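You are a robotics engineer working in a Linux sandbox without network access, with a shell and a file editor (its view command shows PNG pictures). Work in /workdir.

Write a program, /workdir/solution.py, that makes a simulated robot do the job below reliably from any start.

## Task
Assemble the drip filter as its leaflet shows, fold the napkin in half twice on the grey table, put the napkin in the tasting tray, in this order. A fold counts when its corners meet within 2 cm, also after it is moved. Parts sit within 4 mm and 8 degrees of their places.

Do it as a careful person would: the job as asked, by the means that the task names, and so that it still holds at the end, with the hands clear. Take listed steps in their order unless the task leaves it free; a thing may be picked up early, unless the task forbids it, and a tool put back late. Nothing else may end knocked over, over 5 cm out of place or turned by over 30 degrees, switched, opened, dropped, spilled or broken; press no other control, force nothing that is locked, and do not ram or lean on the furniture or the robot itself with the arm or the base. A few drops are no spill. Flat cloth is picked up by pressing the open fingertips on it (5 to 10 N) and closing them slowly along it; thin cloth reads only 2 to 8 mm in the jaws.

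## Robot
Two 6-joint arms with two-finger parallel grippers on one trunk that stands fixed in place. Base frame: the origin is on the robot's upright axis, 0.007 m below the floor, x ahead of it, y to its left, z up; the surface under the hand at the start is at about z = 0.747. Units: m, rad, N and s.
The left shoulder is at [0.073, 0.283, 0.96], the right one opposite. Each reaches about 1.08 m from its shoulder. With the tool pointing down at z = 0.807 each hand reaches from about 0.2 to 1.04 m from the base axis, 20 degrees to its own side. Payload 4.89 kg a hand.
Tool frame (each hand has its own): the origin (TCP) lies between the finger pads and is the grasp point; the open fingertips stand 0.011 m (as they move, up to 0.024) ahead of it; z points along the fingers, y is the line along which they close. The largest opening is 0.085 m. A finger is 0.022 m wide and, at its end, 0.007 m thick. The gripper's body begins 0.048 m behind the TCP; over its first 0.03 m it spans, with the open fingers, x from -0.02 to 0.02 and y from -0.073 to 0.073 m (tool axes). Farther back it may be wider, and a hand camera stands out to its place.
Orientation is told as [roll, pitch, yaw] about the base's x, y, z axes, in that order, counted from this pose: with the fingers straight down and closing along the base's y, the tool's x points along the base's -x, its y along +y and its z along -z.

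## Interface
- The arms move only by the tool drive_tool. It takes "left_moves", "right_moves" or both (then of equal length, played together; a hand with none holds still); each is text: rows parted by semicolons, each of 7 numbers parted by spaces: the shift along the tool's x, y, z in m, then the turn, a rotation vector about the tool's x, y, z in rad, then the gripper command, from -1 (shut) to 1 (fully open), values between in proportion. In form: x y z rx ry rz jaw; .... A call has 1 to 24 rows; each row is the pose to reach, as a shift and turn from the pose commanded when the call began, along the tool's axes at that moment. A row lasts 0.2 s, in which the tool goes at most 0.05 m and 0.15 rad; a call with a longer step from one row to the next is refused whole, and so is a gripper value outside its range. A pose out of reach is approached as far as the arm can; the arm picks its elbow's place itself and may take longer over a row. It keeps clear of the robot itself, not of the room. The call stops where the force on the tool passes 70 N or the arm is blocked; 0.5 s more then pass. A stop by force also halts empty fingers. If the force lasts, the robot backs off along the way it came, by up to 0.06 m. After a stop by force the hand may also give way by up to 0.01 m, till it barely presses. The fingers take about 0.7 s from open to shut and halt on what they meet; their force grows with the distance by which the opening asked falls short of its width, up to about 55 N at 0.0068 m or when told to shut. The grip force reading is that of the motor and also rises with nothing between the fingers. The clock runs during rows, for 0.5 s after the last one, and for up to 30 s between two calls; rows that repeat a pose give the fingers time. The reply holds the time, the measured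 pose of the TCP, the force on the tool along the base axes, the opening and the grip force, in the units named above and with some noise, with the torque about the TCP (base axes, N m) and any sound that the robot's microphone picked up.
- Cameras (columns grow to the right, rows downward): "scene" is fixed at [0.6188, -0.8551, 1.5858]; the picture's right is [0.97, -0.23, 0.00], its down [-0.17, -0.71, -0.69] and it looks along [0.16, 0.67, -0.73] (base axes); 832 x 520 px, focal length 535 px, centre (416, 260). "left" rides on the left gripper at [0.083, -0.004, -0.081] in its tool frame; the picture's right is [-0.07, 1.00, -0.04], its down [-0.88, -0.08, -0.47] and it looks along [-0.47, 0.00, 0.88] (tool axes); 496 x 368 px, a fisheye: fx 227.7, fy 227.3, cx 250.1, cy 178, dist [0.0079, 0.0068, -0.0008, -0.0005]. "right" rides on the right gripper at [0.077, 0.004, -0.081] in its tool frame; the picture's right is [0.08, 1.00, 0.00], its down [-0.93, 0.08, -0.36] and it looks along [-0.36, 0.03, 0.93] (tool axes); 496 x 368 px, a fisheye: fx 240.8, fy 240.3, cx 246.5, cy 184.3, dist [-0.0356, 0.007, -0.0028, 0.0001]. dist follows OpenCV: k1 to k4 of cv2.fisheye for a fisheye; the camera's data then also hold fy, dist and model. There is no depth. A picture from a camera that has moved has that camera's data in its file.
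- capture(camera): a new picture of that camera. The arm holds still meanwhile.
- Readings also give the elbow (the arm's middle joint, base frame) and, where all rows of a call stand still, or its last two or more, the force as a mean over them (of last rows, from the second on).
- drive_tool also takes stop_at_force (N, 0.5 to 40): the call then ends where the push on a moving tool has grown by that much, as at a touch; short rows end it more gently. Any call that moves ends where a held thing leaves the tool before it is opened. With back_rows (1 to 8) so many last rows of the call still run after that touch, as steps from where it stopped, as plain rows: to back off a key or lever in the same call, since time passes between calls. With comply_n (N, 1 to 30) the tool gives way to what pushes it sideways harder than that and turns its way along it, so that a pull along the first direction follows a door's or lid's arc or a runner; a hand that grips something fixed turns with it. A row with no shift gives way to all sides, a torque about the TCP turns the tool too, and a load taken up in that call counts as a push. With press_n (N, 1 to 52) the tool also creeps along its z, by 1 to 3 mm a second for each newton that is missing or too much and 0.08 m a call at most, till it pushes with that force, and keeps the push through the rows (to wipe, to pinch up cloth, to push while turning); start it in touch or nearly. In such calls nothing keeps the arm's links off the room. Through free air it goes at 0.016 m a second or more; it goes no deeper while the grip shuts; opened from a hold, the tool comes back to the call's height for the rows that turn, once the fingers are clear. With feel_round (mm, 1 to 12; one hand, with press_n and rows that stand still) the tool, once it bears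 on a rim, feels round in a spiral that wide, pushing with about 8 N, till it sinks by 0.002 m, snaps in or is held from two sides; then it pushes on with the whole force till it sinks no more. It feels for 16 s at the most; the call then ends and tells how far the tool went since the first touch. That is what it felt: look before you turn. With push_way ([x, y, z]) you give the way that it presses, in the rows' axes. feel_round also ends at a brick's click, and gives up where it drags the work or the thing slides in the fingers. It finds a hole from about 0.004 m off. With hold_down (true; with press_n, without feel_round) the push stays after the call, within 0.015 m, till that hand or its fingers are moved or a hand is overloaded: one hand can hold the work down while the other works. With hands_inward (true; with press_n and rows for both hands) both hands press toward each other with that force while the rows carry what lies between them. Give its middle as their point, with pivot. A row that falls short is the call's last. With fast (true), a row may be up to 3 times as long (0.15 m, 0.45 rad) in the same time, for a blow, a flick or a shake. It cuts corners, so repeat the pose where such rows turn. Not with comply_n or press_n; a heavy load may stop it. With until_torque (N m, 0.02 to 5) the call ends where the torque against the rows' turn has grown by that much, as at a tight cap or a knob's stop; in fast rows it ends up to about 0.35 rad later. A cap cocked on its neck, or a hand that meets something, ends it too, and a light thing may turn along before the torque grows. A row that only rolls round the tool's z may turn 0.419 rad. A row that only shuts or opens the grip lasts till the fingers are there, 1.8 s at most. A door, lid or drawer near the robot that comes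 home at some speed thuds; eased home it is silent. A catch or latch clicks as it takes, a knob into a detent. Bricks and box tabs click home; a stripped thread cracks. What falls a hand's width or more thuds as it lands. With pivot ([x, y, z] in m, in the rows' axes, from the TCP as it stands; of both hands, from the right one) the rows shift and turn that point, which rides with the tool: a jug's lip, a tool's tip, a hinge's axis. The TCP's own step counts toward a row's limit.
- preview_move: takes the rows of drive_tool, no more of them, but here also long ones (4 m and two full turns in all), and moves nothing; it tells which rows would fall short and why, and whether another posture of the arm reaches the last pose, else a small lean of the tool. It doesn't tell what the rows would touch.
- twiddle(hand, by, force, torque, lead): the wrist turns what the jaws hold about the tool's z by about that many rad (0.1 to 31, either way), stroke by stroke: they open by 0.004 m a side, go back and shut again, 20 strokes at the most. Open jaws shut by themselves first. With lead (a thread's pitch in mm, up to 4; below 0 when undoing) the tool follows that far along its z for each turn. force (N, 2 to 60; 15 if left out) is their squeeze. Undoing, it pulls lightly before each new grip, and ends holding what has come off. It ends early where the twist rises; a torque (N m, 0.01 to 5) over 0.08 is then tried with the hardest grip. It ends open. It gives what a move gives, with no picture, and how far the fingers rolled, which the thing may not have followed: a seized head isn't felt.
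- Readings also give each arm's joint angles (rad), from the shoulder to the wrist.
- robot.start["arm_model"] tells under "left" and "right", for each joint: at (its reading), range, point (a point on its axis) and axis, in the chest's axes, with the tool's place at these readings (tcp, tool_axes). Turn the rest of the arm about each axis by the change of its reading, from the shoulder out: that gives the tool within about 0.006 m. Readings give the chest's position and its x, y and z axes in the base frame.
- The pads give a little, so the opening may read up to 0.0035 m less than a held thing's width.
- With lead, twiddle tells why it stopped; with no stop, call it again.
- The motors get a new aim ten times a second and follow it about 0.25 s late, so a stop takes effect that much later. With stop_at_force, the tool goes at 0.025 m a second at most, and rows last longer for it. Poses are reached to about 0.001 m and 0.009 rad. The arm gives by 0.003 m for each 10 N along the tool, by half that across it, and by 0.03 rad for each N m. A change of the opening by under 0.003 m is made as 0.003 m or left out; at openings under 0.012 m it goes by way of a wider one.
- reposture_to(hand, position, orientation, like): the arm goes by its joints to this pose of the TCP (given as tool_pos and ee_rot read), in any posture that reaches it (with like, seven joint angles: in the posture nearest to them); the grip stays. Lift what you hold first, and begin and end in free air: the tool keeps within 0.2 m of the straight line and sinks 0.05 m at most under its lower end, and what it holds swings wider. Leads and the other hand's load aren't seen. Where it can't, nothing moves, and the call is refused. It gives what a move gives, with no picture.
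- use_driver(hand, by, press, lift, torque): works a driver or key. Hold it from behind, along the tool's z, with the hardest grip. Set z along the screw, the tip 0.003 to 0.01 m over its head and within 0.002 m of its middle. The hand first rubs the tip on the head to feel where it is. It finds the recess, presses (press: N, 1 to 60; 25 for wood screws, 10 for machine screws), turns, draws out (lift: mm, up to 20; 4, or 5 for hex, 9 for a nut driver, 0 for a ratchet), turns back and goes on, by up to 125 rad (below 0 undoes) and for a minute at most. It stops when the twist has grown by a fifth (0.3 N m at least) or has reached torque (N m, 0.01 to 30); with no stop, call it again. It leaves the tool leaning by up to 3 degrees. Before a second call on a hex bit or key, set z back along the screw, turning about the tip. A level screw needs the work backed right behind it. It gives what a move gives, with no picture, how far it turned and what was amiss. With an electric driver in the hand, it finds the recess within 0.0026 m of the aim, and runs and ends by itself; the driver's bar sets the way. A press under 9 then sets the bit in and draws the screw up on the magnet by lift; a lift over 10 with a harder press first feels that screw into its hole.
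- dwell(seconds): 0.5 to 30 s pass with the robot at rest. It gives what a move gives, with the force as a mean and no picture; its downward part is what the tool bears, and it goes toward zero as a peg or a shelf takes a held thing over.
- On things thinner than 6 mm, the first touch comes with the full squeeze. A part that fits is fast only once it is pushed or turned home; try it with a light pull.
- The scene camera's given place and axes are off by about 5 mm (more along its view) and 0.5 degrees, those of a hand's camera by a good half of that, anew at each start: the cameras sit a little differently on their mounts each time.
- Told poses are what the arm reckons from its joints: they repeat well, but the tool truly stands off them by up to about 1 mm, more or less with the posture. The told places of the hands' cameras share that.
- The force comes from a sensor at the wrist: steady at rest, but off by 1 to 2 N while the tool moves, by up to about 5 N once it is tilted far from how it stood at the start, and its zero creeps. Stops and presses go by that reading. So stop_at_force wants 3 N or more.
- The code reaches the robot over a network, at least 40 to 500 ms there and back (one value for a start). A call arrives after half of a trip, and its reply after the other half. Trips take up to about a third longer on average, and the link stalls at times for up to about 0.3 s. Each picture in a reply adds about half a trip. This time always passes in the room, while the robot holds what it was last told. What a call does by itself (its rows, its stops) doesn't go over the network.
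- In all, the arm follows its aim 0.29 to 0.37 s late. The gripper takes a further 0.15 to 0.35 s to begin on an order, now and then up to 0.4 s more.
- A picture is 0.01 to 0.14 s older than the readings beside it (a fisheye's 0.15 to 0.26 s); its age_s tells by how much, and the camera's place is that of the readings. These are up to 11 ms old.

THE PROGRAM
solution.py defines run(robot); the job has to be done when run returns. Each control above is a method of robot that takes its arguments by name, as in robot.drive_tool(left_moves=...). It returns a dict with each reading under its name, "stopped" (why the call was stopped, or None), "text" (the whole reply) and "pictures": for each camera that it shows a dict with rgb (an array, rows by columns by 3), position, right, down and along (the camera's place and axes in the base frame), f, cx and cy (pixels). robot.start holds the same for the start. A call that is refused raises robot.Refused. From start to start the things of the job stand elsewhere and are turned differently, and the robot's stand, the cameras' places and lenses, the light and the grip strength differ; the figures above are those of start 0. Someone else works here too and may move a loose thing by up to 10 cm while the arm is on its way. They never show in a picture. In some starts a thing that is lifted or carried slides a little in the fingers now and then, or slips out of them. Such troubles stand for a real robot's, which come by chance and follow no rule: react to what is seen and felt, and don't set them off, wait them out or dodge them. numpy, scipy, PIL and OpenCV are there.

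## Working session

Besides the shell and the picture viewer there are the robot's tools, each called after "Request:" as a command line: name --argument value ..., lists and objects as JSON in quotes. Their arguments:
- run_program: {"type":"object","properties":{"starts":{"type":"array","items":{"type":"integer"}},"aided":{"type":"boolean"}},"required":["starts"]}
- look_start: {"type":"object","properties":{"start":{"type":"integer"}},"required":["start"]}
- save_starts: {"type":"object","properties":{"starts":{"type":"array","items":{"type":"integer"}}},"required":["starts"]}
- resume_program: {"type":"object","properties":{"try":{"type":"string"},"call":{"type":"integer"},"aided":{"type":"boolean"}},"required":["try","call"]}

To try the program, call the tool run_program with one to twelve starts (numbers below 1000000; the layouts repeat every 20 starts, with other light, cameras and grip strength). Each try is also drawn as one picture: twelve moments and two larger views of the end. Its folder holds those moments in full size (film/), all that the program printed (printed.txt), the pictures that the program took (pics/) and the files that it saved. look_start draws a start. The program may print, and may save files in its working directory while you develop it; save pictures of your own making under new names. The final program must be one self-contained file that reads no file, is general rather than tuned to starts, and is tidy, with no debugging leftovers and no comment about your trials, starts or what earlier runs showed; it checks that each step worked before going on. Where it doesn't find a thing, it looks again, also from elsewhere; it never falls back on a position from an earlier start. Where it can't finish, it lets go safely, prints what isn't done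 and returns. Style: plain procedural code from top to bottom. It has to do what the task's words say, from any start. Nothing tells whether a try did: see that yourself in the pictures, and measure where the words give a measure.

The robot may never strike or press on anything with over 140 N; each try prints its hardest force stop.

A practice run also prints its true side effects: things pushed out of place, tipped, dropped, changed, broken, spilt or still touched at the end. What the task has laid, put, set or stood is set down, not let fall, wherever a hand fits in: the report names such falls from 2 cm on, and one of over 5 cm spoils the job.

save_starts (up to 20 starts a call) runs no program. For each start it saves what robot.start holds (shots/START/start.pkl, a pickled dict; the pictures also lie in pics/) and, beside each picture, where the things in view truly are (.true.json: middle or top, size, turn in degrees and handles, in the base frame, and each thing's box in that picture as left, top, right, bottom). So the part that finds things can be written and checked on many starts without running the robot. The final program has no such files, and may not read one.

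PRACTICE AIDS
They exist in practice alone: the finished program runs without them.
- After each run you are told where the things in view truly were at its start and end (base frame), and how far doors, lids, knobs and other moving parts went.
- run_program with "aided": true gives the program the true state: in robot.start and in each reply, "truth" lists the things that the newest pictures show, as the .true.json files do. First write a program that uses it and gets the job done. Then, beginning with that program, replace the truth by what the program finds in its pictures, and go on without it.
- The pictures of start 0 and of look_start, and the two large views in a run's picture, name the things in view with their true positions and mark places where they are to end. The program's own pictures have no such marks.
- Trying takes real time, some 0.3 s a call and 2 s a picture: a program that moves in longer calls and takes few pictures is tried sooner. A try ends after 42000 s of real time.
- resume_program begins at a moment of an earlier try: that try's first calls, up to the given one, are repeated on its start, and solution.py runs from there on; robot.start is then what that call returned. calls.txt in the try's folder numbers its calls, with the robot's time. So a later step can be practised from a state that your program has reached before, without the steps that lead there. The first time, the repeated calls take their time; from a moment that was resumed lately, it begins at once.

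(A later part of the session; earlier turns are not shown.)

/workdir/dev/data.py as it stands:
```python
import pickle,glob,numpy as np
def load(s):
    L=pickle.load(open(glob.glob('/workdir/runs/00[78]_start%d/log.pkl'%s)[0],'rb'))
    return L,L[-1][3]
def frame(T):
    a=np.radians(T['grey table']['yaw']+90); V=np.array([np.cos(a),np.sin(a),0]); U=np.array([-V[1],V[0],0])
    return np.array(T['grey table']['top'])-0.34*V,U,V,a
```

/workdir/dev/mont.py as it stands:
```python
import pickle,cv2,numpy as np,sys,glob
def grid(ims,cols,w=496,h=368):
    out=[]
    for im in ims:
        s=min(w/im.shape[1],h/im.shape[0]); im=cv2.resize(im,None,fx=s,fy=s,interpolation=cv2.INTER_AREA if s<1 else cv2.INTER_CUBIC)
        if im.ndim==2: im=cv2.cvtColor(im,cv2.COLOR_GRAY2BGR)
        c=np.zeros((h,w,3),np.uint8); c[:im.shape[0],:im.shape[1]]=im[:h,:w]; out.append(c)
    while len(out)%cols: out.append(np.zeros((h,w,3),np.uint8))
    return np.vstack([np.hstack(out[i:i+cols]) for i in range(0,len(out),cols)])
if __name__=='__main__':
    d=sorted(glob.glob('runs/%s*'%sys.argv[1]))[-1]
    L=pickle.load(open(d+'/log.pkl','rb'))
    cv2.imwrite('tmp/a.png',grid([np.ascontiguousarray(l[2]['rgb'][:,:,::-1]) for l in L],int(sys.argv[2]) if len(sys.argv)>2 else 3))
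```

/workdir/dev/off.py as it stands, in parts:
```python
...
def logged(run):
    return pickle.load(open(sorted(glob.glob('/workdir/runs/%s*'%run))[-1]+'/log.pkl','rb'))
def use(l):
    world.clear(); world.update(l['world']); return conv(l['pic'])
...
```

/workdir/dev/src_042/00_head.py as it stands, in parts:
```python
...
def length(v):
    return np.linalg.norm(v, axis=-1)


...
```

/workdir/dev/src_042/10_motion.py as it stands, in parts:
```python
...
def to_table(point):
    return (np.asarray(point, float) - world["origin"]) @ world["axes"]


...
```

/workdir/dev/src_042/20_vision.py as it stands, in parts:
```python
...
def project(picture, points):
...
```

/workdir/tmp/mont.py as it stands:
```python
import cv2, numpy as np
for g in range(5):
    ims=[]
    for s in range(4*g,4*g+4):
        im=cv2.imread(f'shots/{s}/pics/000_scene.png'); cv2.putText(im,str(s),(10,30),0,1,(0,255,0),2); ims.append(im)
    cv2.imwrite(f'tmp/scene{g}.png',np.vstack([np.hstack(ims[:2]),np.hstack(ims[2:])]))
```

Request:
run_program --starts '[67,73,76,77,78,80,81,82,83,84,85,86]' --aided true

```text
start 67: the program ran to its end; ended at 893 s after 406 calls; force stops 0; side effects: none; picture: runs/042_start67/film.png
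truly, at the start (base frame, m): coaster middle [0.887, 0.069, 0.749], turned -96.0 degrees; tasting glass middle [0.992, 0.064, 0.782], turned -115.0 degrees; filter plate middle [0.845, -0.058, 0.751], turned -69.0 degrees; filter cup middle [0.641, -0.002, 0.768], turned -54.0 degrees; filter press middle [0.789, 0.075, 0.763], turned -126.0 degrees; filter lid middle [0.67, 0.193, 0.757], turned -100.0 degrees; napkin middle [0.755, -0.27, 0.757], its own corners [[0.724, -0.227, 0.744], [0.793, -0.176, 0.744], [0.845, -0.302, 0.749], [0.653, -0.339, 0.744]], 35% lying open; grey table top [0.885, -0.265, 0.743], turned -100.0 degrees; tasting tray top [0.646, -0.56, 0.748], turned -99.0 degrees; tasting tray middle [0.646, -0.56, 0.756], turned -99.0 degrees; tower lid middle [0.76, 0.337, 0.757], turned -131.0 degrees
truly, at the end (base frame, m): coaster middle [0.886, 0.144, 0.749], turned -137.0 degrees; tasting glass middle [0.885, 0.144, 0.788], turned -111.0 degrees; filter plate middle [0.886, 0.144, 0.829], turned -56.0 degrees; filter cup middle [0.886, 0.143, 0.853], turned -36.0 degrees; filter lid middle [0.887, 0.143, 0.886], turned -93.0 degrees; napkin middle [0.649, -0.574, 0.752], its own corners [[0.555, -0.617, 0.753], [0.55, -0.619, 0.749], [0.549, -0.618, 0.748], [0.56, -0.628, 0.752]], 25% lying open; grey table top [0.885, -0.265, 0.743], turned -100.0 degrees; tasting tray top [0.646, -0.56, 0.748], turned -99.0 degrees; tasting tray middle [0.646, -0.56, 0.756], turned -99.0 degrees; water vessel middle [0.735, 0.454, 0.778], turned -80.0 degrees; knurled dome nut middle [0.755, 0.594, 0.754], turned -67.0 degrees; knurled dome nut middle [0.774, 0.546, 0.754], turned -90.0 degrees

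start 73: the program ran to its end; ended at 862 s after 333 calls; force stops 0; side effects: none; picture: runs/042_start73/film.png
truly, at the start (base frame, m): coaster middle [0.932, 0.272, 0.749], turned -153.0 degrees; tasting glass middle [0.803, 0.236, 0.781], turned -20.0 degrees; filter plate middle [0.7, 0.205, 0.751], turned -18.0 degrees; filter cup middle [0.872, 0.364, 0.767], turned -135.0 degrees; filter press middle [0.903, 0.067, 0.762], turned -107.0 degrees; filter lid middle [0.729, 0.081, 0.756], turned 164.0 degrees; napkin middle [0.837, -0.096, 0.759], its own corners [[0.766, -0.083, 0.743], [0.81, 0.003, 0.749], [0.926, -0.008, 0.743], [0.82, -0.241, 0.743]], 35% lying open; grey table top [0.972, -0.067, 0.742], turned -83.0 degrees; tasting tray top [0.845, -0.427, 0.747], turned -89.0 degrees; tower lid middle [0.658, 0.511, 0.756], turned -122.0 degrees; drip spreader middle [0.757, 0.505, 0.751], turned -109.0 degrees; tasting tray middle [0.845, -0.427, 0.756], turned -89.0 degrees
truly, at the end (base frame, m): coaster middle [0.867, 0.317, 0.749], turned -175.0 degrees; tasting glass middle [0.866, 0.317, 0.786], turned -13.0 degrees; filter plate middle [0.867, 0.316, 0.827], turned -6.0 degrees; filter cup middle [0.867, 0.316, 0.851], turned -80.0 degrees; filter lid middle [0.867, 0.315, 0.883], turned -174.0 degrees; napkin middle [0.849, -0.44, 0.754], its own corners [[0.759, -0.502, 0.749], [0.757, -0.504, 0.75], [0.762, -0.508, 0.755], [0.76, -0.5, 0.748]], 24% lying open; grey table top [0.972, -0.067, 0.742], turned -83.0 degrees; tasting tray top [0.845, -0.427, 0.747], turned -89.0 degrees; knurled dome nut middle [0.591, 0.601, 0.754], turned -29.0 degrees; tower lid middle [0.658, 0.511, 0.756], turned -122.0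 degrees; tower pillar middle [0.63, 0.658, 0.774], turned -89.0 degrees; water vessel middle [0.677, 0.6, 0.778], turned -70.0 degrees; knurled dome nut middle [0.571, 0.701, 0.754], turned -86.0 degrees; tower pillar middle [0.695, 0.689, 0.774], turned -32.0 degrees; drip spreader middle [0.757, 0.505, 0.751], turned -109.0 degrees; ceramic filter middle [0.776, 0.574, 0.782], turned -81.0 degrees

start 76: the program ran to its end; ended at 1421 s after 602 calls; force stops 0; side effects: none; picture: runs/042_start76/film.png
truly, at the start (base frame, m): coaster middle [0.922, -0.225, 0.744], turned -29.0 degrees; tasting glass middle [0.921, -0.086, 0.775], turned -28.0 degrees; filter plate middle [0.812, -0.003, 0.746], turned -39.0 degrees; filter cup middle [0.988, -0.152, 0.762], turned 72.0 degrees; filter press middle [0.768, -0.121, 0.757], turned -18.0 degrees; filter lid middle [0.72, 0.011, 0.751], turned 161.0 degrees; napkin middle [0.796, -0.433, 0.752], its own corners [[0.784, -0.375, 0.739], [0.847, -0.347, 0.744], [0.869, -0.529, 0.739], [0.671, -0.472, 0.739]], 35% lying open; grey table top [0.869, -0.397, 0.738], turned -104.0 degrees; tasting tray top [0.66, -0.696, 0.743], turned -102.0 degrees; tower lid middle [0.736, 0.25, 0.752], turned -49.0 degrees; drip spreader middle [0.868, 0.197, 0.747], turned -108.0 degrees
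truly, at the end (base frame, m): coaster middle [0.831, 0.021, 0.744], turned -8.0 degrees; tasting glass middle [0.832, 0.02, 0.781], turned -14.0 degrees; filter plate middle [0.832, 0.021, 0.82], turned -37.0 degrees; filter cup middle [0.832, 0.021, 0.843], turned 90.0 degrees; filter lid middle [0.832, 0.02, 0.875], turned 174.0 degrees; napkin middle [0.657, -0.701, 0.747], its own corners [[0.568, -0.762, 0.752], [0.561, -0.76, 0.744], [0.558, -0.758, 0.744], [0.561, -0.755, 0.743]], 26% lying open; grey table top [0.869, -0.397, 0.738], turned -104.0 degrees; tasting tray top [0.66, -0.696, 0.743], turned -102.0 degrees; tasting tray middle [0.66, -0.696, 0.751], turned -102.0 degrees

start 77: the program ran to its end; ended at 1130 s after 442 calls; force stops 0; side effects: none; picture: runs/042_start77/film.png
truly, at the start (base frame, m): coaster middle [0.651, 0.15, 0.753], turned -174.0 degrees; tasting glass middle [0.959, 0.023, 0.788], turned 73.0 degrees; filter plate middle [0.709, 0.251, 0.756], turned -118.0 degrees; filter cup middle [0.767, -0.026, 0.773], turned 8.0 degrees; filter press middle [0.85, 0.168, 0.768], turned -30.0 degrees; filter lid middle [0.67, -0.002, 0.761], turned 70.0 degrees; napkin middle [0.765, -0.22, 0.762], its own corners [[0.713, -0.196, 0.747], [0.765, -0.122, 0.747], [0.912, -0.216, 0.747], [0.707, -0.351, 0.75]], 38% lying open; grey table top [0.904, -0.205, 0.747], turned -95.0 degrees; tasting tray top [0.664, -0.512, 0.751], turned -95.0 degrees; tower lid middle [0.663, 0.388, 0.761], turned -77.0 degrees; tasting tray middle [0.664, -0.512, 0.76], turned -95.0 degrees
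truly, at the end (base frame, m): coaster middle [0.878, 0.203, 0.753], turned -162.0 degrees; tasting glass middle [0.878, 0.203, 0.794], turned 82.0 degrees; filter plate middle [0.878, 0.202, 0.837], turned -118.0 degrees; filter cup middle [0.878, 0.202, 0.863], turned 26.0 degrees; filter lid middle [0.879, 0.203, 0.898], turned 90.0 degrees; napkin middle [0.655, -0.516, 0.755], its own corners [[0.573, -0.586, 0.766], [0.566, -0.583, 0.756], [0.568, -0.586, 0.755], [0.569, -0.586, 0.752]], 26% lying open; grey table top [0.904, -0.205, 0.747], turned -95.0 degrees; tasting tray top [0.664, -0.512, 0.751], turned -95.0 degrees; knurled dome nut middle [0.65, 0.558, 0.758], turned -101.0 degrees; tasting tray middle [0.664, -0.512, 0.76], turned -95.0 degrees; tower lid middle [0.663, 0.388, 0.761], turned -77.0 degrees; water vessel middle [0.723, 0.456, 0.783], turned -67.0 degrees; tower pillar middle [0.751, 0.559, 0.775], turned -147.0 degrees; tower pillar middle [0.796, 0.549, 0.775], turned -112.0 degrees

start 78: the program ran to its end; ended at 1169 s after 435 calls; force stops 0; side effects: none; picture: runs/042_start78/film.png
truly, at the start (base frame, m): coaster middle [0.788, -0.119, 0.752], turned 169.0 degrees; tasting glass middle [0.993, 0.135, 0.784], turned -41.0 degrees; filter plate middle [0.701, 0.132, 0.754], turned -167.0 degrees; filter cup middle [0.998, -0.025, 0.77], turned -16.0 degrees; filter press middle [0.746, 0.05, 0.765], turned 132.0 degrees; filter lid middle [0.822, 0.01, 0.759], turned 105.0 degrees; napkin middle [0.814, -0.275, 0.762], its own corners [[0.794, -0.242, 0.746], [0.853, -0.191, 0.746], [0.919, -0.271, 0.763], [0.727, -0.361, 0.746]], 25% lying open; grey table top [0.939, -0.269, 0.745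], turned -94.0 degrees; tasting tray top [0.759, -0.6, 0.75], turned -103.0 degrees; tasting tray middle [0.759, -0.6, 0.758], turned -103.0 degrees; tower lid middle [0.693, 0.28, 0.759], turned -123.0 degrees
truly, at the end (base frame, m): coaster middle [0.866, 0.132, 0.752], turned 164.0 degrees; tasting glass middle [0.866, 0.132, 0.79], turned -43.0 degrees; filter plate middle [0.865, 0.132, 0.831], turned -162.0 degrees; filter cup middle [0.864, 0.132, 0.855], turned 2.0 degrees; filter lid middle [0.865, 0.132, 0.888], turned 113.0 degrees; napkin middle [0.76, -0.612, 0.752], its own corners [[0.662, -0.659, 0.752], [0.661, -0.654, 0.75], [0.659, -0.653, 0.751], [0.66, -0.652, 0.752]], 26% lying open; grey table top [0.939, -0.269, 0.745], turned -94.0 degrees; tasting tray top [0.759, -0.6, 0.75], turned -103.0 degrees; knurled dome nut middle [0.697, 0.469, 0.756], turned -82.0 degrees; knurled dome nut middle [0.686, 0.569, 0.756], turned -59.0 degrees; water vessel middle [0.767, 0.39, 0.786], turned -57.0 degrees; tower pillar middle [0.768, 0.573, 0.775], turned -98.0 degrees; tower lid middle [0.693, 0.28, 0.759], turned -123.0 degrees; tower pillar middle [0.798, 0.532, 0.775], turned -78.0 degrees; tasting tray middle [0.759, -0.6, 0.758], turned -103.0 degrees

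start 80: the program ran to its end; ended at 948 s after 400 calls; force stops 0; side effects: none; picture: runs/042_start80/film.png
truly, at the start (base frame, m): coaster middle [0.932, 0.118, 0.753], turned -28.0 degrees; tasting glass middle [0.859, 0.391, 0.785], turned -75.0 degrees; filter plate middle [0.64, 0.238, 0.755], turned 139.0 degrees; filter cup middle [0.915, 0.199, 0.771], turned -176.0 degrees; filter press middle [0.691, 0.343, 0.766], turned 3.0 degrees; filter lid middle [0.594, 0.333, 0.76], turned 37.0 degrees; napkin middle [0.814, -0.052, 0.763], its own corners [[0.787, -0.008, 0.748], [0.835, 0.043, 0.764], [0.899, -0.027, 0.749], [0.724, -0.156, 0.748]], 31% lying open; grey table top [0.942, 0.0, 0.747], turned -78.0 degrees; tasting tray top [0.867, -0.36, 0.752], turned -78.0 degrees; tower lid middle [0.572, 0.465, 0.761], turned -71.0 degrees; tasting tray middle [0.867, -0.36, 0.762], turned -78.0 degrees; drip spreader middle [0.684, 0.545, 0.756], turned -84.0 degrees; water vessel middle [0.606, 0.595, 0.787], turned -111.0 degrees
truly, at the end (base frame, m): coaster middle [0.797, 0.374, 0.753], turned 9.0 degrees; tasting glass middle [0.797, 0.374, 0.79], turned -76.0 degrees; filter plate middle [0.798, 0.375, 0.83], turned 152.0 degrees; filter cup middle [0.798, 0.375, 0.854], turned -165.0 degrees; filter lid middle [0.797, 0.375, 0.886], turned 43.0 degrees; napkin middle [0.867, -0.365, 0.755], its own corners [[0.808, -0.459, 0.761], [0.802, -0.457, 0.755], [0.802, -0.455, 0.754], [0.801, -0.455, 0.753]], 26% lying open; grey table top [0.942, 0.0, 0.747], turned -78.0 degrees; tasting tray top [0.867, -0.36, 0.752], turned -78.0 degrees; tower lid middle [0.572, 0.465, 0.761], turned -71.0 degrees; water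 vessel middle [0.606, 0.595, 0.787], turned -111.0 degrees; tower pillar middle [0.589, 0.68, 0.778], turned -99.0 degrees; drip spreader middle [0.684, 0.545, 0.756], turned -84.0 degrees; knurled dome nut middle [0.542, 0.711, 0.758], turned -55.0 degrees; ceramic filter middle [0.678, 0.619, 0.786], turned -95.0 degrees; knurled dome nut middle [0.466, 0.765, 0.758], turned -67.0 degrees; tower pillar middle [0.57, 0.78, 0.778], turned -77.0 degrees

start 81: the program ran to its end; ended at 1200 s after 495 calls; force stops 0; side effects: none; picture: runs/042_start81/film.png
truly, at the start (base frame, m): coaster middle [0.883, -0.217, 0.745], turned 8.0 degrees; tasting glass middle [0.803, 0.074, 0.78], turned 91.0 degrees; filter plate middle [0.649, -0.033, 0.747], turned 79.0 degrees; filter cup middle [0.793, -0.008, 0.765], turned 93.0 degrees; filter press middle [1.009, -0.011, 0.759], turned 173.0 degrees; filter lid middle [0.739, -0.179, 0.753], turned 1.0 degrees; napkin middle [0.768, -0.386, 0.752], its own corners [[0.743, -0.342, 0.738], [0.806, -0.292, 0.746], [0.874, -0.362, 0.738], [0.673, -0.476, 0.738]], 33% lying open; grey table top [0.897, -0.352, 0.738], turned -99.0 degrees; tasting tray top [0.75, -0.667, 0.742], turned -92.0 degrees; tower lid middle [0.715, 0.188, 0.752], turned -91.0 degrees
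truly, at the end (base frame, m): coaster middle [0.85, 0.056, 0.745], turned 43.0 degrees; tasting glass middle [0.851, 0.055, 0.786], turned 103.0 degrees; filter plate middle [0.852, 0.055, 0.831], turned 96.0 degrees; filter cup middle [0.852, 0.055, 0.857], turned 99.0 degrees; filter lid middle [0.853, 0.054, 0.892], turned 19.0 degrees; napkin middle [0.754, -0.678, 0.748], its own corners [[0.664, -0.735, 0.745], [0.668, -0.737, 0.747], [0.663, -0.733, 0.743], [0.663, -0.737, 0.744]], 24% lying open; grey table top [0.897, -0.352, 0.738], turned -99.0 degrees; tasting tray top [0.744, -0.667, 0.743], turned -92.0 degrees; water vessel middle [0.734, 0.363, 0.778], turned -95.0 degrees

start 82: the program ran to its end; ended at 1060 s after 443 calls; force stops 0; side effects: none; picture: runs/042_start82/film.png
truly, at the start (base frame, m): coaster middle [0.728, 0.262, 0.757], turned 108.0 degrees; tasting glass middle [0.911, 0.255, 0.79], turned 14.0 degrees; filter plate middle [0.698, 0.031, 0.759], turned -64.0 degrees; filter cup middle [0.795, -0.025, 0.776], turned 76.0 degrees; filter press middle [0.748, 0.126, 0.771], turned 48.0 degrees; filter lid middle [0.919, 0.13, 0.764], turned -104.0 degrees; napkin middle [0.893, -0.13, 0.769], its own corners [[0.887, -0.081, 0.75], [0.928, -0.029, 0.762], [0.98, -0.127, 0.75], [0.771, -0.206, 0.75]], 25% lying open; grey table top [1.002, -0.096, 0.75], turned -82.0 degrees; tasting tray top [0.925, -0.434, 0.755], turned -84.0 degrees; tower lid middle [0.699, 0.409, 0.764], turned -33.0 degrees
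truly, at the end (base frame, m): coaster middle [0.89, 0.287, 0.757], turned 113.0 degrees; tasting glass middle [0.891, 0.287, 0.797], turned 16.0 degrees; filter plate middle [0.891, 0.288, 0.84], turned -42.0 degrees; filter cup middle [0.89, 0.288, 0.865], turned 99.0 degrees; filter lid middle [0.891, 0.288, 0.9], turned -92.0 degrees; napkin middle [0.925, -0.442, 0.757], its own corners [[0.849, -0.517, 0.755], [0.846, -0.519, 0.756], [0.846, -0.521, 0.761], [0.852, -0.523, 0.761]], 26% lying open; grey table top [1.002, -0.096, 0.75], turned -82.0 degrees; tasting tray top [0.925, -0.434, 0.755], turned -84.0 degrees; knurled dome nut middle [0.598, 0.642, 0.761], turned -76.0 degrees; water vessel middle [0.703, 0.52, 0.786], turned -32.0 degrees; tower lid middle [0.699, 0.409, 0.764], turned -33.0 degrees; knurled dome nut middle [0.589, 0.709, 0.761], turned -109.0 degrees; tower pillar middle [0.722, 0.627, 0.779], turned -74.0 degrees; tower pillar middle [0.682, 0.707, 0.779], turned -135.0 degrees; drip spreader middle [0.778, 0.475, 0.758], turned -97.0 degrees; ceramic filter middle [0.786, 0.552, 0.788], turned -25.0 degrees

start 83: the program ran to its end; ended at 955 s after 430 calls; force stops 0; side effects: none; picture: runs/042_start83/film.png
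truly, at the start (base frame, m): coaster middle [0.883, 0.086, 0.748], turned -163.0 degrees; tasting glass middle [0.853, 0.232, 0.779], turned -3.0 degrees; filter plate middle [0.986, 0.184, 0.75], turned -174.0 degrees; filter cup middle [0.73, 0.169, 0.766], turned -64.0 degrees; filter press middle [0.776, 0.035, 0.761], turned -130.0 degrees; filter lid middle [0.769, -0.132, 0.756], turned -111.0 degrees; napkin middle [0.809, -0.24, 0.758], its own corners [[0.785, -0.194, 0.743], [0.858, -0.151, 0.743], [0.889, -0.272, 0.743], [0.71, -0.329, 0.743]], 34% lying open; grey table top [0.971, -0.197, 0.742], turned -88.0 degrees; tasting tray top [0.793, -0.54, 0.747], turned -94.0 degrees; tasting tray middle [0.793, -0.54, 0.756], turned -94.0 degrees
truly, at the end (base frame, m): coaster middle [0.867, 0.211, 0.748], turned 170.0 degrees; tasting glass middle [0.867, 0.211, 0.785], turned 30.0 degrees; filter plate middle [0.868, 0.212, 0.825], turned -94.0 degrees; filter cup middle [0.869, 0.212, 0.848], turned -58.0 degrees; filter lid middle [0.868, 0.212, 0.879], turned 147.0 degrees; napkin middle [0.791, -0.555, 0.753], its own corners [[0.703, -0.615, 0.751], [0.704, -0.62, 0.752], [0.701, -0.613, 0.748], [0.705, -0.609, 0.749]], 25% lying open; grey table top [0.971, -0.197, 0.742], turned -88.0 degrees; tasting tray top [0.793, -0.54, 0.747], turned -94.0 degrees; water vessel middle [0.687, 0.446, 0.779], turned -95.0 degrees; knurled dome nut middle [0.684, 0.551, 0.753], turned -62.0 degrees; tower pillar middle [0.701, 0.602, 0.774], turned -45.0 degrees; tower pillar middle [0.744, 0.493, 0.774], turned -62.0 degrees; tower lid middle [0.669, 0.31, 0.756], turned -65.0 degrees; tower pillar middle [0.75, 0.654, 0.774], turned -61.0 degrees

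start 84: the program ran to its end; ended at 1853 s after 710 calls; force stops 0; side effects: none; picture: runs/042_start84/film.png
truly, at the start (base frame, m): coaster middle [0.909, -0.213, 0.749], turned -79.0 degrees; tasting glass middle [1.021, -0.125, 0.781], turned 57.0 degrees; filter plate middle [0.751, -0.133, 0.751], turned -101.0 degrees; filter cup middle [0.903, 0.064, 0.767], turned 7.0 degrees; filter press middle [0.771, 0.125, 0.762], turned 26.0 degrees; filter lid middle [0.734, -0.001, 0.757], turned -128.0 degrees; napkin middle [0.801, -0.357, 0.76], its own corners [[0.788, -0.31, 0.743], [0.811, -0.283, 0.772], [0.919, -0.416, 0.743], [0.699, -0.447, 0.745]], 32% lying open; grey table top [0.918, -0.332, 0.743], turned -99.0 degrees; tasting tray top [0.656, -0.633, 0.748], turned -92.0 degrees; coffee cylinder middle [0.905, 0.192, 0.772], turned -134.0 degrees; tower lid middle [0.721, 0.299, 0.757], turned -144.0 degrees; drip spreader middle [0.849, 0.275, 0.751], turned -113.0 degrees; tasting tray middle [0.656, -0.633, 0.758], turned -92.0 degrees; water vessel middle [0.754, 0.376, 0.781], turned -96.0 degrees
truly, at the end (base frame, m): coaster middle [0.862, 0.082, 0.749], turned -80.0 degrees; tasting glass middle [0.862, 0.081, 0.787], turned 74.0 degrees; filter plate middle [0.863, 0.08, 0.828], turned -84.0 degrees; filter cup middle [0.864, 0.079, 0.852], turned 7.0 degrees; filter lid middle [0.865, 0.079, 0.885], turned -118.0 degrees; napkin middle [0.655, -0.638, 0.752], its own corners [[0.568, -0.708, 0.749], [0.585, -0.709, 0.754], [0.574, -0.715, 0.753], [0.57, -0.709, 0.749]], 26% lying open; grey table top [0.918, -0.332, 0.743], turned -99.0 degrees; tasting tray top [0.656, -0.633, 0.748], turned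 -92.0 degrees; tasting tray middle [0.656, -0.633, 0.758], turned -92.0 degrees; water vessel middle [0.754, 0.376, 0.781], turned -96.0 degrees; knurled dome nut middle [0.755, 0.493, 0.754], turned -105.0 degrees; tower lid middle [0.721, 0.299, 0.757], turned -144.0 degrees

start 85: the program ran to its end; ended at 727 s after 346 calls; force stops 0; side effects: none; picture: runs/042_start85/film.png
truly, at the start (base frame, m): coaster middle [0.602, 0.319, 0.756], turned 114.0 degrees; tasting glass middle [0.69, 0.415, 0.79], turned 128.0 degrees; filter plate middle [0.683, 0.179, 0.758], turned 26.0 degrees; filter cup middle [0.768, 0.418, 0.775], turned -101.0 degrees; filter press middle [0.568, 0.4, 0.77], turned -44.0 degrees; filter lid middle [0.804, 0.26, 0.764], turned -121.0 degrees; napkin middle [0.875, 0.005, 0.767], its own corners [[0.826, 0.039, 0.75], [0.861, 0.069, 0.797], [0.982, 0.086, 0.75], [0.85, -0.127, 0.75]], 31% lying open; grey table top [0.93, 0.061, 0.749], turned -80.0 degrees; tasting tray top [0.871, -0.288, 0.754], turned -82.0 degrees; coffee cylinder middle [0.808, 0.561, 0.776], turned -88.0 degrees; tower lid middle [0.576, 0.548, 0.763], turned -50.0 degrees; drip spreader middle [0.684, 0.62, 0.758], turned -130.0 degrees; water vessel middle [0.613, 0.655, 0.786], turned -80.0 degrees; ceramic filter middle [0.688, 0.697, 0.787], turned -41.0 degrees; drip flask middle [0.793, 0.702, 0.782], turned -40.0 degrees
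truly, at the end (base frame, m): coaster middle [0.804, 0.434, 0.756], turned 136.0 degrees; tasting glass middle [0.805, 0.435, 0.796], turned 129.0 degrees; filter plate middle [0.805, 0.436, 0.839], turned 48.0 degrees; filter cup middle [0.805, 0.436, 0.865], turned -94.0 degrees; filter lid middle [0.805, 0.436, 0.899], turned -107.0 degrees; napkin middle [0.874, -0.296, 0.756], its own corners [[0.8, -0.376, 0.758], [0.795, -0.378, 0.756], [0.799, -0.374, 0.755], [0.798, -0.373, 0.755]], 26% lying open; grey table top [0.93, 0.061, 0.749], turned -80.0 degrees; tasting tray top [0.871, -0.288, 0.754], turned -82.0 degrees; tower lid middle [0.576, 0.548, 0.763], turned -50.0 degrees; water vessel middle [0.613, 0.655, 0.786], turned -80.0 degrees; knurled dome nut middle [0.495, 0.702, 0.76], turned -25.0 degrees; tower pillar middle [0.538, 0.748, 0.779], turned -68.0 degrees; drip spreader middle [0.684, 0.62, 0.758], turned -130.0 degrees; ceramic filter middle [0.688, 0.697, 0.787], turned -41.0 degrees; knurled dome nut middle [0.484, 0.791, 0.76], turned -72.0 degrees; lot block middle [0.509, -0.796, 0.769], turned -170.0 degrees

start 86: the program ran to its end; ended at 864 s after 383 calls; force stops 0; side effects: none; picture: runs/042_start86/film.png
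truly, at the start (base frame, m): coaster middle [0.782, 0.327, 0.751], turned -177.0 degrees; tasting glass middle [0.908, 0.209, 0.784], turned 79.0 degrees; filter plate middle [0.766, 0.131, 0.753], turned 86.0 degrees; filter cup middle [0.629, 0.361, 0.77], turned -162.0 degrees; filter press middle [0.883, 0.437, 0.764], turned -171.0 degrees; filter lid middle [0.694, 0.242, 0.758], turned -132.0 degrees; napkin middle [0.807, -0.05, 0.758], its own corners [[0.76, -0.012, 0.745], [0.808, 0.048, 0.759], [0.969, -0.019, 0.745], [0.735, -0.173, 0.745]], 39% lying open; grey table top [0.924, 0.029, 0.744], turned -80.0 degrees; tasting tray top [0.833, -0.341, 0.749], turned -91.0 degrees; tasting tray middle [0.833, -0.341, 0.758], turned -91.0 degrees; drip spreader middle [0.686, 0.577, 0.753], turned -133.0 degrees; tower lid middle [0.555, 0.589, 0.758], turned -23.0 degrees; water vessel middle [0.631, 0.637, 0.781], turned -90.0 degrees
truly, at the end (base frame, m): coaster middle [0.76, 0.405, 0.751], turned 163.0 degrees; tasting glass middle [0.76, 0.405, 0.79], turned 91.0 degrees; filter plate middle [0.761, 0.405, 0.833], turned 131.0 degrees; filter cup middle [0.761, 0.405, 0.858], turned -158.0 degrees; filter lid middle [0.761, 0.406, 0.891], turned -117.0 degrees; napkin middle [0.827, -0.347, 0.754], its own corners [[0.746, -0.418, 0.75], [0.752, -0.426, 0.76], [0.754, -0.426, 0.768], [0.752, -0.426, 0.749]], 25% lying open; grey table top [0.924, 0.029, 0.744], turned -80.0 degrees; tasting tray top [0.833, -0.341, 0.749], turned -91.0 degrees; tower lid middle [0.555, 0.589, 0.758], turned -23.0 degrees; water vessel middle [0.631, 0.637, 0.781], turned -90.0 degrees; knurled dome nut middle [0.494, 0.683, 0.755], turned -33.0 degrees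; drip spreader middle [0.686, 0.577, 0.753], turned -133.0 degrees; tower pillar middle [0.555, 0.733, 0.773], turned -80.0 degrees; tower pillar middle [0.612, 0.73, 0.773], turned -53.0 degrees; ceramic filter middle [0.713, 0.67, 0.78], turned -69.0 degrees; knurled dome nut middle [0.486, 0.796, 0.755], turned -33.0 degrees
```

```bash
cd /workdir && python3 dev/res.py 042 | sed 's/high\[\([^]]\{0,30\}\)[^]]*\]/high[\1]/' | cut -c1-260
```

```text
67 893s LLLLFFT lost[] search1 miss0 high[-0.2 0.2 0.3 0.8 0.5] cpu 34 | off 2 tilt 0 dz -1 -0 0 0 0 0 | spread 15 tray [  5. -13.]
73 862s LFFFT lost[] search0 miss0 high[0.0 0.5 0.6 1.0 1.5] cpu 19 | off 1 tilt 0 dz -0 -1 0 1 1 1 | spread 11 tray [  3. -13.]
76 1420s LFLFLFFFFFT lost[] search1 miss0 high[0.6 0.3 0.4 0.3 0.3] cpu 28 | off 1 tilt 0 dz 0 0 0 -0 1 0 | spread 13 tray [-2. -6.]
77 1130s LLLLFFFFT lost[] search0 miss0 high[-0.0 0.2 0.4 0.5 0.5] cpu 31 | off 1 tilt 0 dz -1 -0 -0 -0 1 1 | spread 15 tray [-9. -5.]
78 1169s LLLLFFFT lost[] search0 miss0 high[-0.1 0.3 3.3 0.2 0.3 0.7] cpu 30 | off 2 tilt 0 dz 0 -0 0 -0 1 0 | spread 7 tray [  2. -12.]
80 948s LLLFFFFT lost[] search0 miss0 high[0.4 0.6 0.7 0.5 0.7] cpu 29 | off 2 tilt 0 dz -0 0 1 1 1 2 | spread 11 tray [-1. -5.]
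81 1200s LLLFFFT lost['coaster'] search2 miss0 high[0.3 0.6 1.2 0.9 1.4] cpu 42 | off 1 tilt 0 dz 1 0 2 1 2 2 | spread 8 tray [12. -9.]
82 1060s LLLFFFFT lost[] search1 miss0 high[0.1 0.3 0.4 0.8 0.4] cpu 30 | off 1 tilt 0 dz 1 1 1 1 1 2 | spread 9 tray [-1. -8.]
83 955s LFFFFFFT lost[] search0 miss2 high[-0.1 0.4 0.4 0.5 1.0] cpu 21 | off 1 tilt 0 dz -1 -0 0 0 0 -0 | spread 11 tray [ -2. -15.]
84 1853s LLLLLLLLLLLLFFFFT lost['carry_edge'] search0 miss0 high[-0.2 0.1 0.1 0.5 0.5] cpu 61 | off 1 tilt 0 dz -0 -0 -0 0 1 0 | spread 18 tray [-0. -5.]
85 727s LLFFFT lost[] search0 miss0 high[-0.1 -0.1 0.5 0.2 0.6] cpu 22 | off 1 tilt 0 dz -0 -0 -1 0 0 0 | spread 6 tray [ 2. -8.]
86 864s LFFFFFT lost[] search1 miss0 high[0.3 0.5 0.6 0.9 0.7] cpu 28 | off 1 tilt 0 dz 1 0 1 2 2 1 | spread 21 tray [-7. -5.]
```

```bash
cd /workdir && cat tmp/v7.py; cat dev/fc.py; python3 dev/fc.py 042
```

```text
exec(open('/workdir/dev/off.py').read())
ims=[]
for r in ['041_start76','041_start77','041_start79','041_start72','041_start74','041_start75','041_start59','040_start53']:
    L=logged(r)
    l=[l for l in L if 'slide_out<put_in' in l['where']][-1]; p=use(l)
    c=to_table(l['truth']['napkin']['own_corners']); px=project(p,c); m=px.mean(0).astype(int)
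    im=cv2.resize(p['rgb'][m[1]-35:m[1]+45,m[0]-35:m[0]+45,::-1],None,fx=4.5,fy=4.5,interpolation=cv2.INTER_CUBIC)
    for q,z in zip(px,c[:,2]): 
        u=tuple(((q-m+35.5)*4.5).astype(int)); cv2.circle(im,u,2,(0,255,0)); cv2.putText(im,'%.0f'%(z*1000),u,0,.4,(255,255,255))
    cv2.putText(im,r[-2:]+' %.0f'%(1000*max(length(a-b) for a in c for b in c)),(3,15),0,.5,(0,255,255)); ims.append(im)
cv2.imwrite('/workdir/tmp/a.png',montage(ims,4))
# python3 dev/fc.py NNN : true corner mismatch at each napkin view after a fold
exec(open('/workdir/dev/off.py').read())
import re
for d in sorted(glob.glob('/workdir/runs/%s*'%sys.argv[1])):
    m=pickle.load(open(d+'/marks.pkl','rb')); keys=list(m); out=[]
    L=logged(d.split('/')[-1])
    for k,k2 in zip(keys,keys[1:]):
        if k[0] in 'fp' and m[k2][0]-m[k][0]>20:
            l=[l for l in L if m[k][0]<l['call']<=m[k2][0]][-1]; use(l)
            c=to_table(l['truth']['napkin']['own_corners'])*1000
            if l['truth']['napkin']['lies_open']>.4:
                prs=min(([(0,1),(2,3)],[(0,3),(1,2)]),key=lambda p:sum(length(c[a]-c[b]) for a,b in p))
                prs=sorted([(a,b) if c[a,2]>=c[b,2] else (b,a) for a,b in prs],key=lambda p:-c[p[0],1])
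                out.append('%s '%k[0].upper()+' '.join('%d-%d %s'%(a,b,np.round(c[a]-c[b]).astype(int).tolist()) for a,b in prs))
            else: out.append(k[0].upper()+' '+str(np.round(c-[*c[c[:,2].argmin(),:2],0]).astype(int).tolist()))
    print(d.split('start')[-1],' | '.join(out).replace(', ',','))
67 F 2-1 [-2,3,13] 0-3 [-13,9,3] | F [[5,6,4],[2,2,3],[0,0,1],[12,-3,4]] | P [[6,2,10],[1,-1,6],[0,0,5],[13,-8,9]]
73 F 2-3 [-16,326,4] 0-1 [12,-324,0] | F 3-0 [-5,5,1] 2-1 [8,-4,2] | F [[0,-2,1],[-4,-3,2],[1,-5,7],[0,0,0]] | P [[-1,-2,6],[-3,-4,7],[1,-8,12],[0,0,5]]
76 F 1-2 [-10,327,8] 0-3 [-3,309,12] | F 1-2 [-4,329,7] 0-3 [-2,312,7] | F 0-1 [-325,-2,2] 3-2 [-324,7,8] | F 1-0 [-325,12,2] 2-3 [-325,-1,5] | F 0-1 [-218,7,7] 2-3 [225,-4,7] | F 0-1 [8,-1,7] 2-3 [7,-11,0] | F [[10,-2,8],[3,0,2],[0,0,1],[2,4,1]] | P [[9,-5,14],[1,-5,6],[-2,-4,6],[0,0,5]]
77 F 1-2 [-12,328,0] 3-0 [-1,-316,20] | F 0-1 [-332,-6,7] 2-3 [327,4,0] | F 3-2 [-6,3,6] 0-1 [6,-2,10] | F [[1,0,15],[-4,2,4],[-2,1,4],[0,0,0]] | P [[4,0,19],[-3,3,9],[-1,0,8],[0,0,5]]
78 F 3-2 [-15,323,6] 0-1 [-14,324,0] | F 1-2 [-5,1,1] 0-3 [4,-3,1] | F [[3,0,2],[0,0,1],[0,3,2],[-1,6,3]] | P [[1,-5,7],[0,0,5],[-2,1,6],[-1,2,7]]
80 F 1-2 [-6,326,0] 3-0 [5,-320,4] | F 1-2 [-15,327,3] 0-3 [-19,328,3] | F 3-2 [-5,3,1] 0-1 [3,-3,3] | F [[3,-5,7],[-1,-3,2],[0,-1,2],[0,0,1]] | P [[6,-5,14],[1,-2,8],[1,0,7],[0,0,6]]
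81 F 1-2 [-12,326,0] 3-0 [13,-314,4] | F 1-0 [5,0,1] 2-3 [-12,-5,7] | F [[-1,2,3],[4,0,5],[0,0,1],[0,-2,2]] | P [[1,-2,8],[6,-3,10],[0,0,6],[1,-4,7]]
82 F 2-1 [0,323,12] 0-3 [-6,-322,0] | F 3-0 [-4,331,2] 1-2 [3,-324,0] | F 0-1 [0,4,1] 3-2 [9,-1,1] | F [[0,0,1],[-1,-1,2],[-2,-4,7],[4,-6,8]] | P [[0,0,6],[-3,-2,7],[-3,-4,12],[2,-6,12]]
83 F 1-2 [-11,326,1] 0-3 [-10,314,0] | F 0-1 [-297,-13,1] 3-2 [-301,18,5] | F 0-1 [-290,-18,4] 3-2 [-293,25,5] | F 1-2 [1,335,0] 3-0 [-22,-292,13] | F 2-3 [2,-6,1] 1-0 [1,-3,1] | F [[5,1,6],[6,-2,7],[0,0,0],[5,7,3]] | P [[2,-2,8],[3,-7,9],[0,0,5],[4,4,6]]
84 F 2-3 [0,326,5] 1-0 [-7,306,20] | F 0-1 [-18,-318,5] 3-2 [-7,-324,5] | F 0-3 [1,0,1] 1-2 [12,7,0] | F [[0,0,1],[15,-2,5],[4,-6,4],[4,-1,2]] | P [[0,0,6],[17,2,11],[7,-6,10],[2,-1,6]]
85 F 1-2 [-14,323,0] 0-3 [-17,324,0] | F 3-2 [-2,8,1] 0-1 [6,2,1] | F [[2,0,4],[-4,-1,3],[2,1,2],[0,0,1]] | P [[1,-2,9],[-5,-3,7],[0,0,6],[-1,1,6]]
86 F 2-1 [-321,-33,15] 0-3 [299,30,1] | F 2-3 [0,317,0] 0-1 [15,-327,13] | F 2-1 [-333,-30,7] 0-3 [301,30,9] | F 0-3 [6,3,0] 2-1 [1,1,6] | F [[0,0,1],[5,-9,14],[6,-7,22],[5,-7,1]] | P [[-5,9,6],[0,0,16],[2,0,24],[0,0,5]]
```

View /workdir/runs/042_start86/film.png

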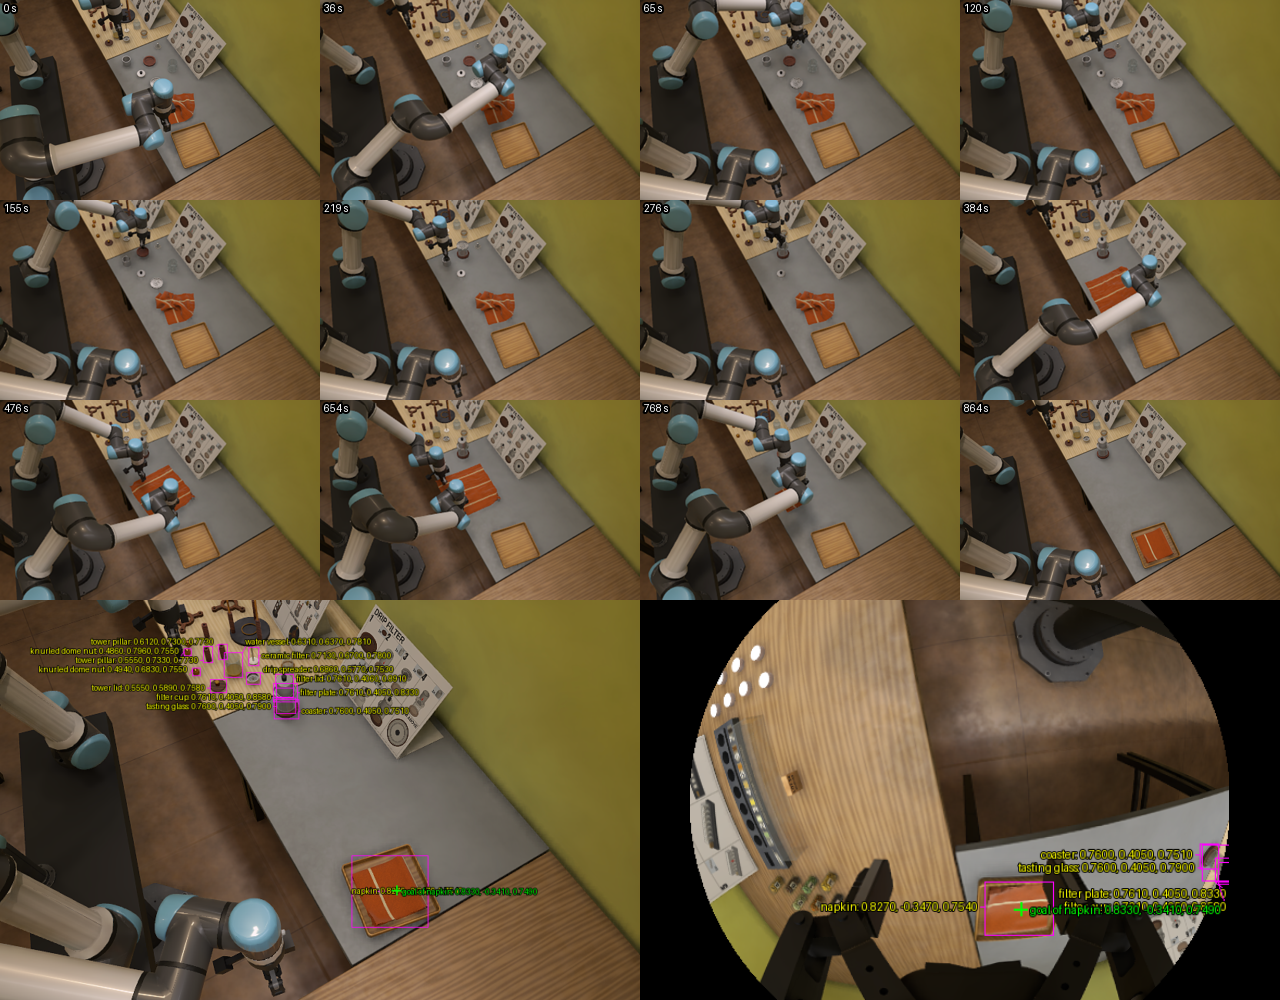

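```bash
cd /workdir && cat > tmp/v12.py <<'EOF'
exec(open('/workdir/dev/off.py').read())
ims=[]
for d in sorted(glob.glob('/workdir/runs/%s*'%sys.argv[1])):
    r=d.split('/')[-1]
    L=logged(r)
    ls=[l for l in L if 'close_look<put_in' in l['where']]
    if not ls: continue
    l=ls[int(sys.argv[2])]; p=use(l)
    c=to_table(l['truth']['napkin']['own_corners']); px=project(p,c); m=px.mean(0).astype(int)
    im=cv2.resize(p['rgb'][m[1]-40:m[1]+60,m[0]-40:m[0]+60,::-1],None,fx=3.2,fy=3.2,interpolation=cv2.INTER_CUBIC)
    for q,z in zip(px,c[:,2]): 
        u=tuple(((q-m+40.5)*3.2).astype(int)); cv2.circle(im,u,2,(0,255,0)); cv2.putText(im,'%.0f'%(z*1000),u,0,.4,(255,255,255))
    cv2.putText(im,r[-2:]+' %.0f'%(1000*max(length(a-b) for a in c for b in c)),(3,15),0,.5,(0,255,255)); ims.append(im)
cv2.imwrite('/workdir/tmp/a.png',montage(ims,4))
EOF
python3 tmp/v12.py 042 0
```

```text
(no output)
```

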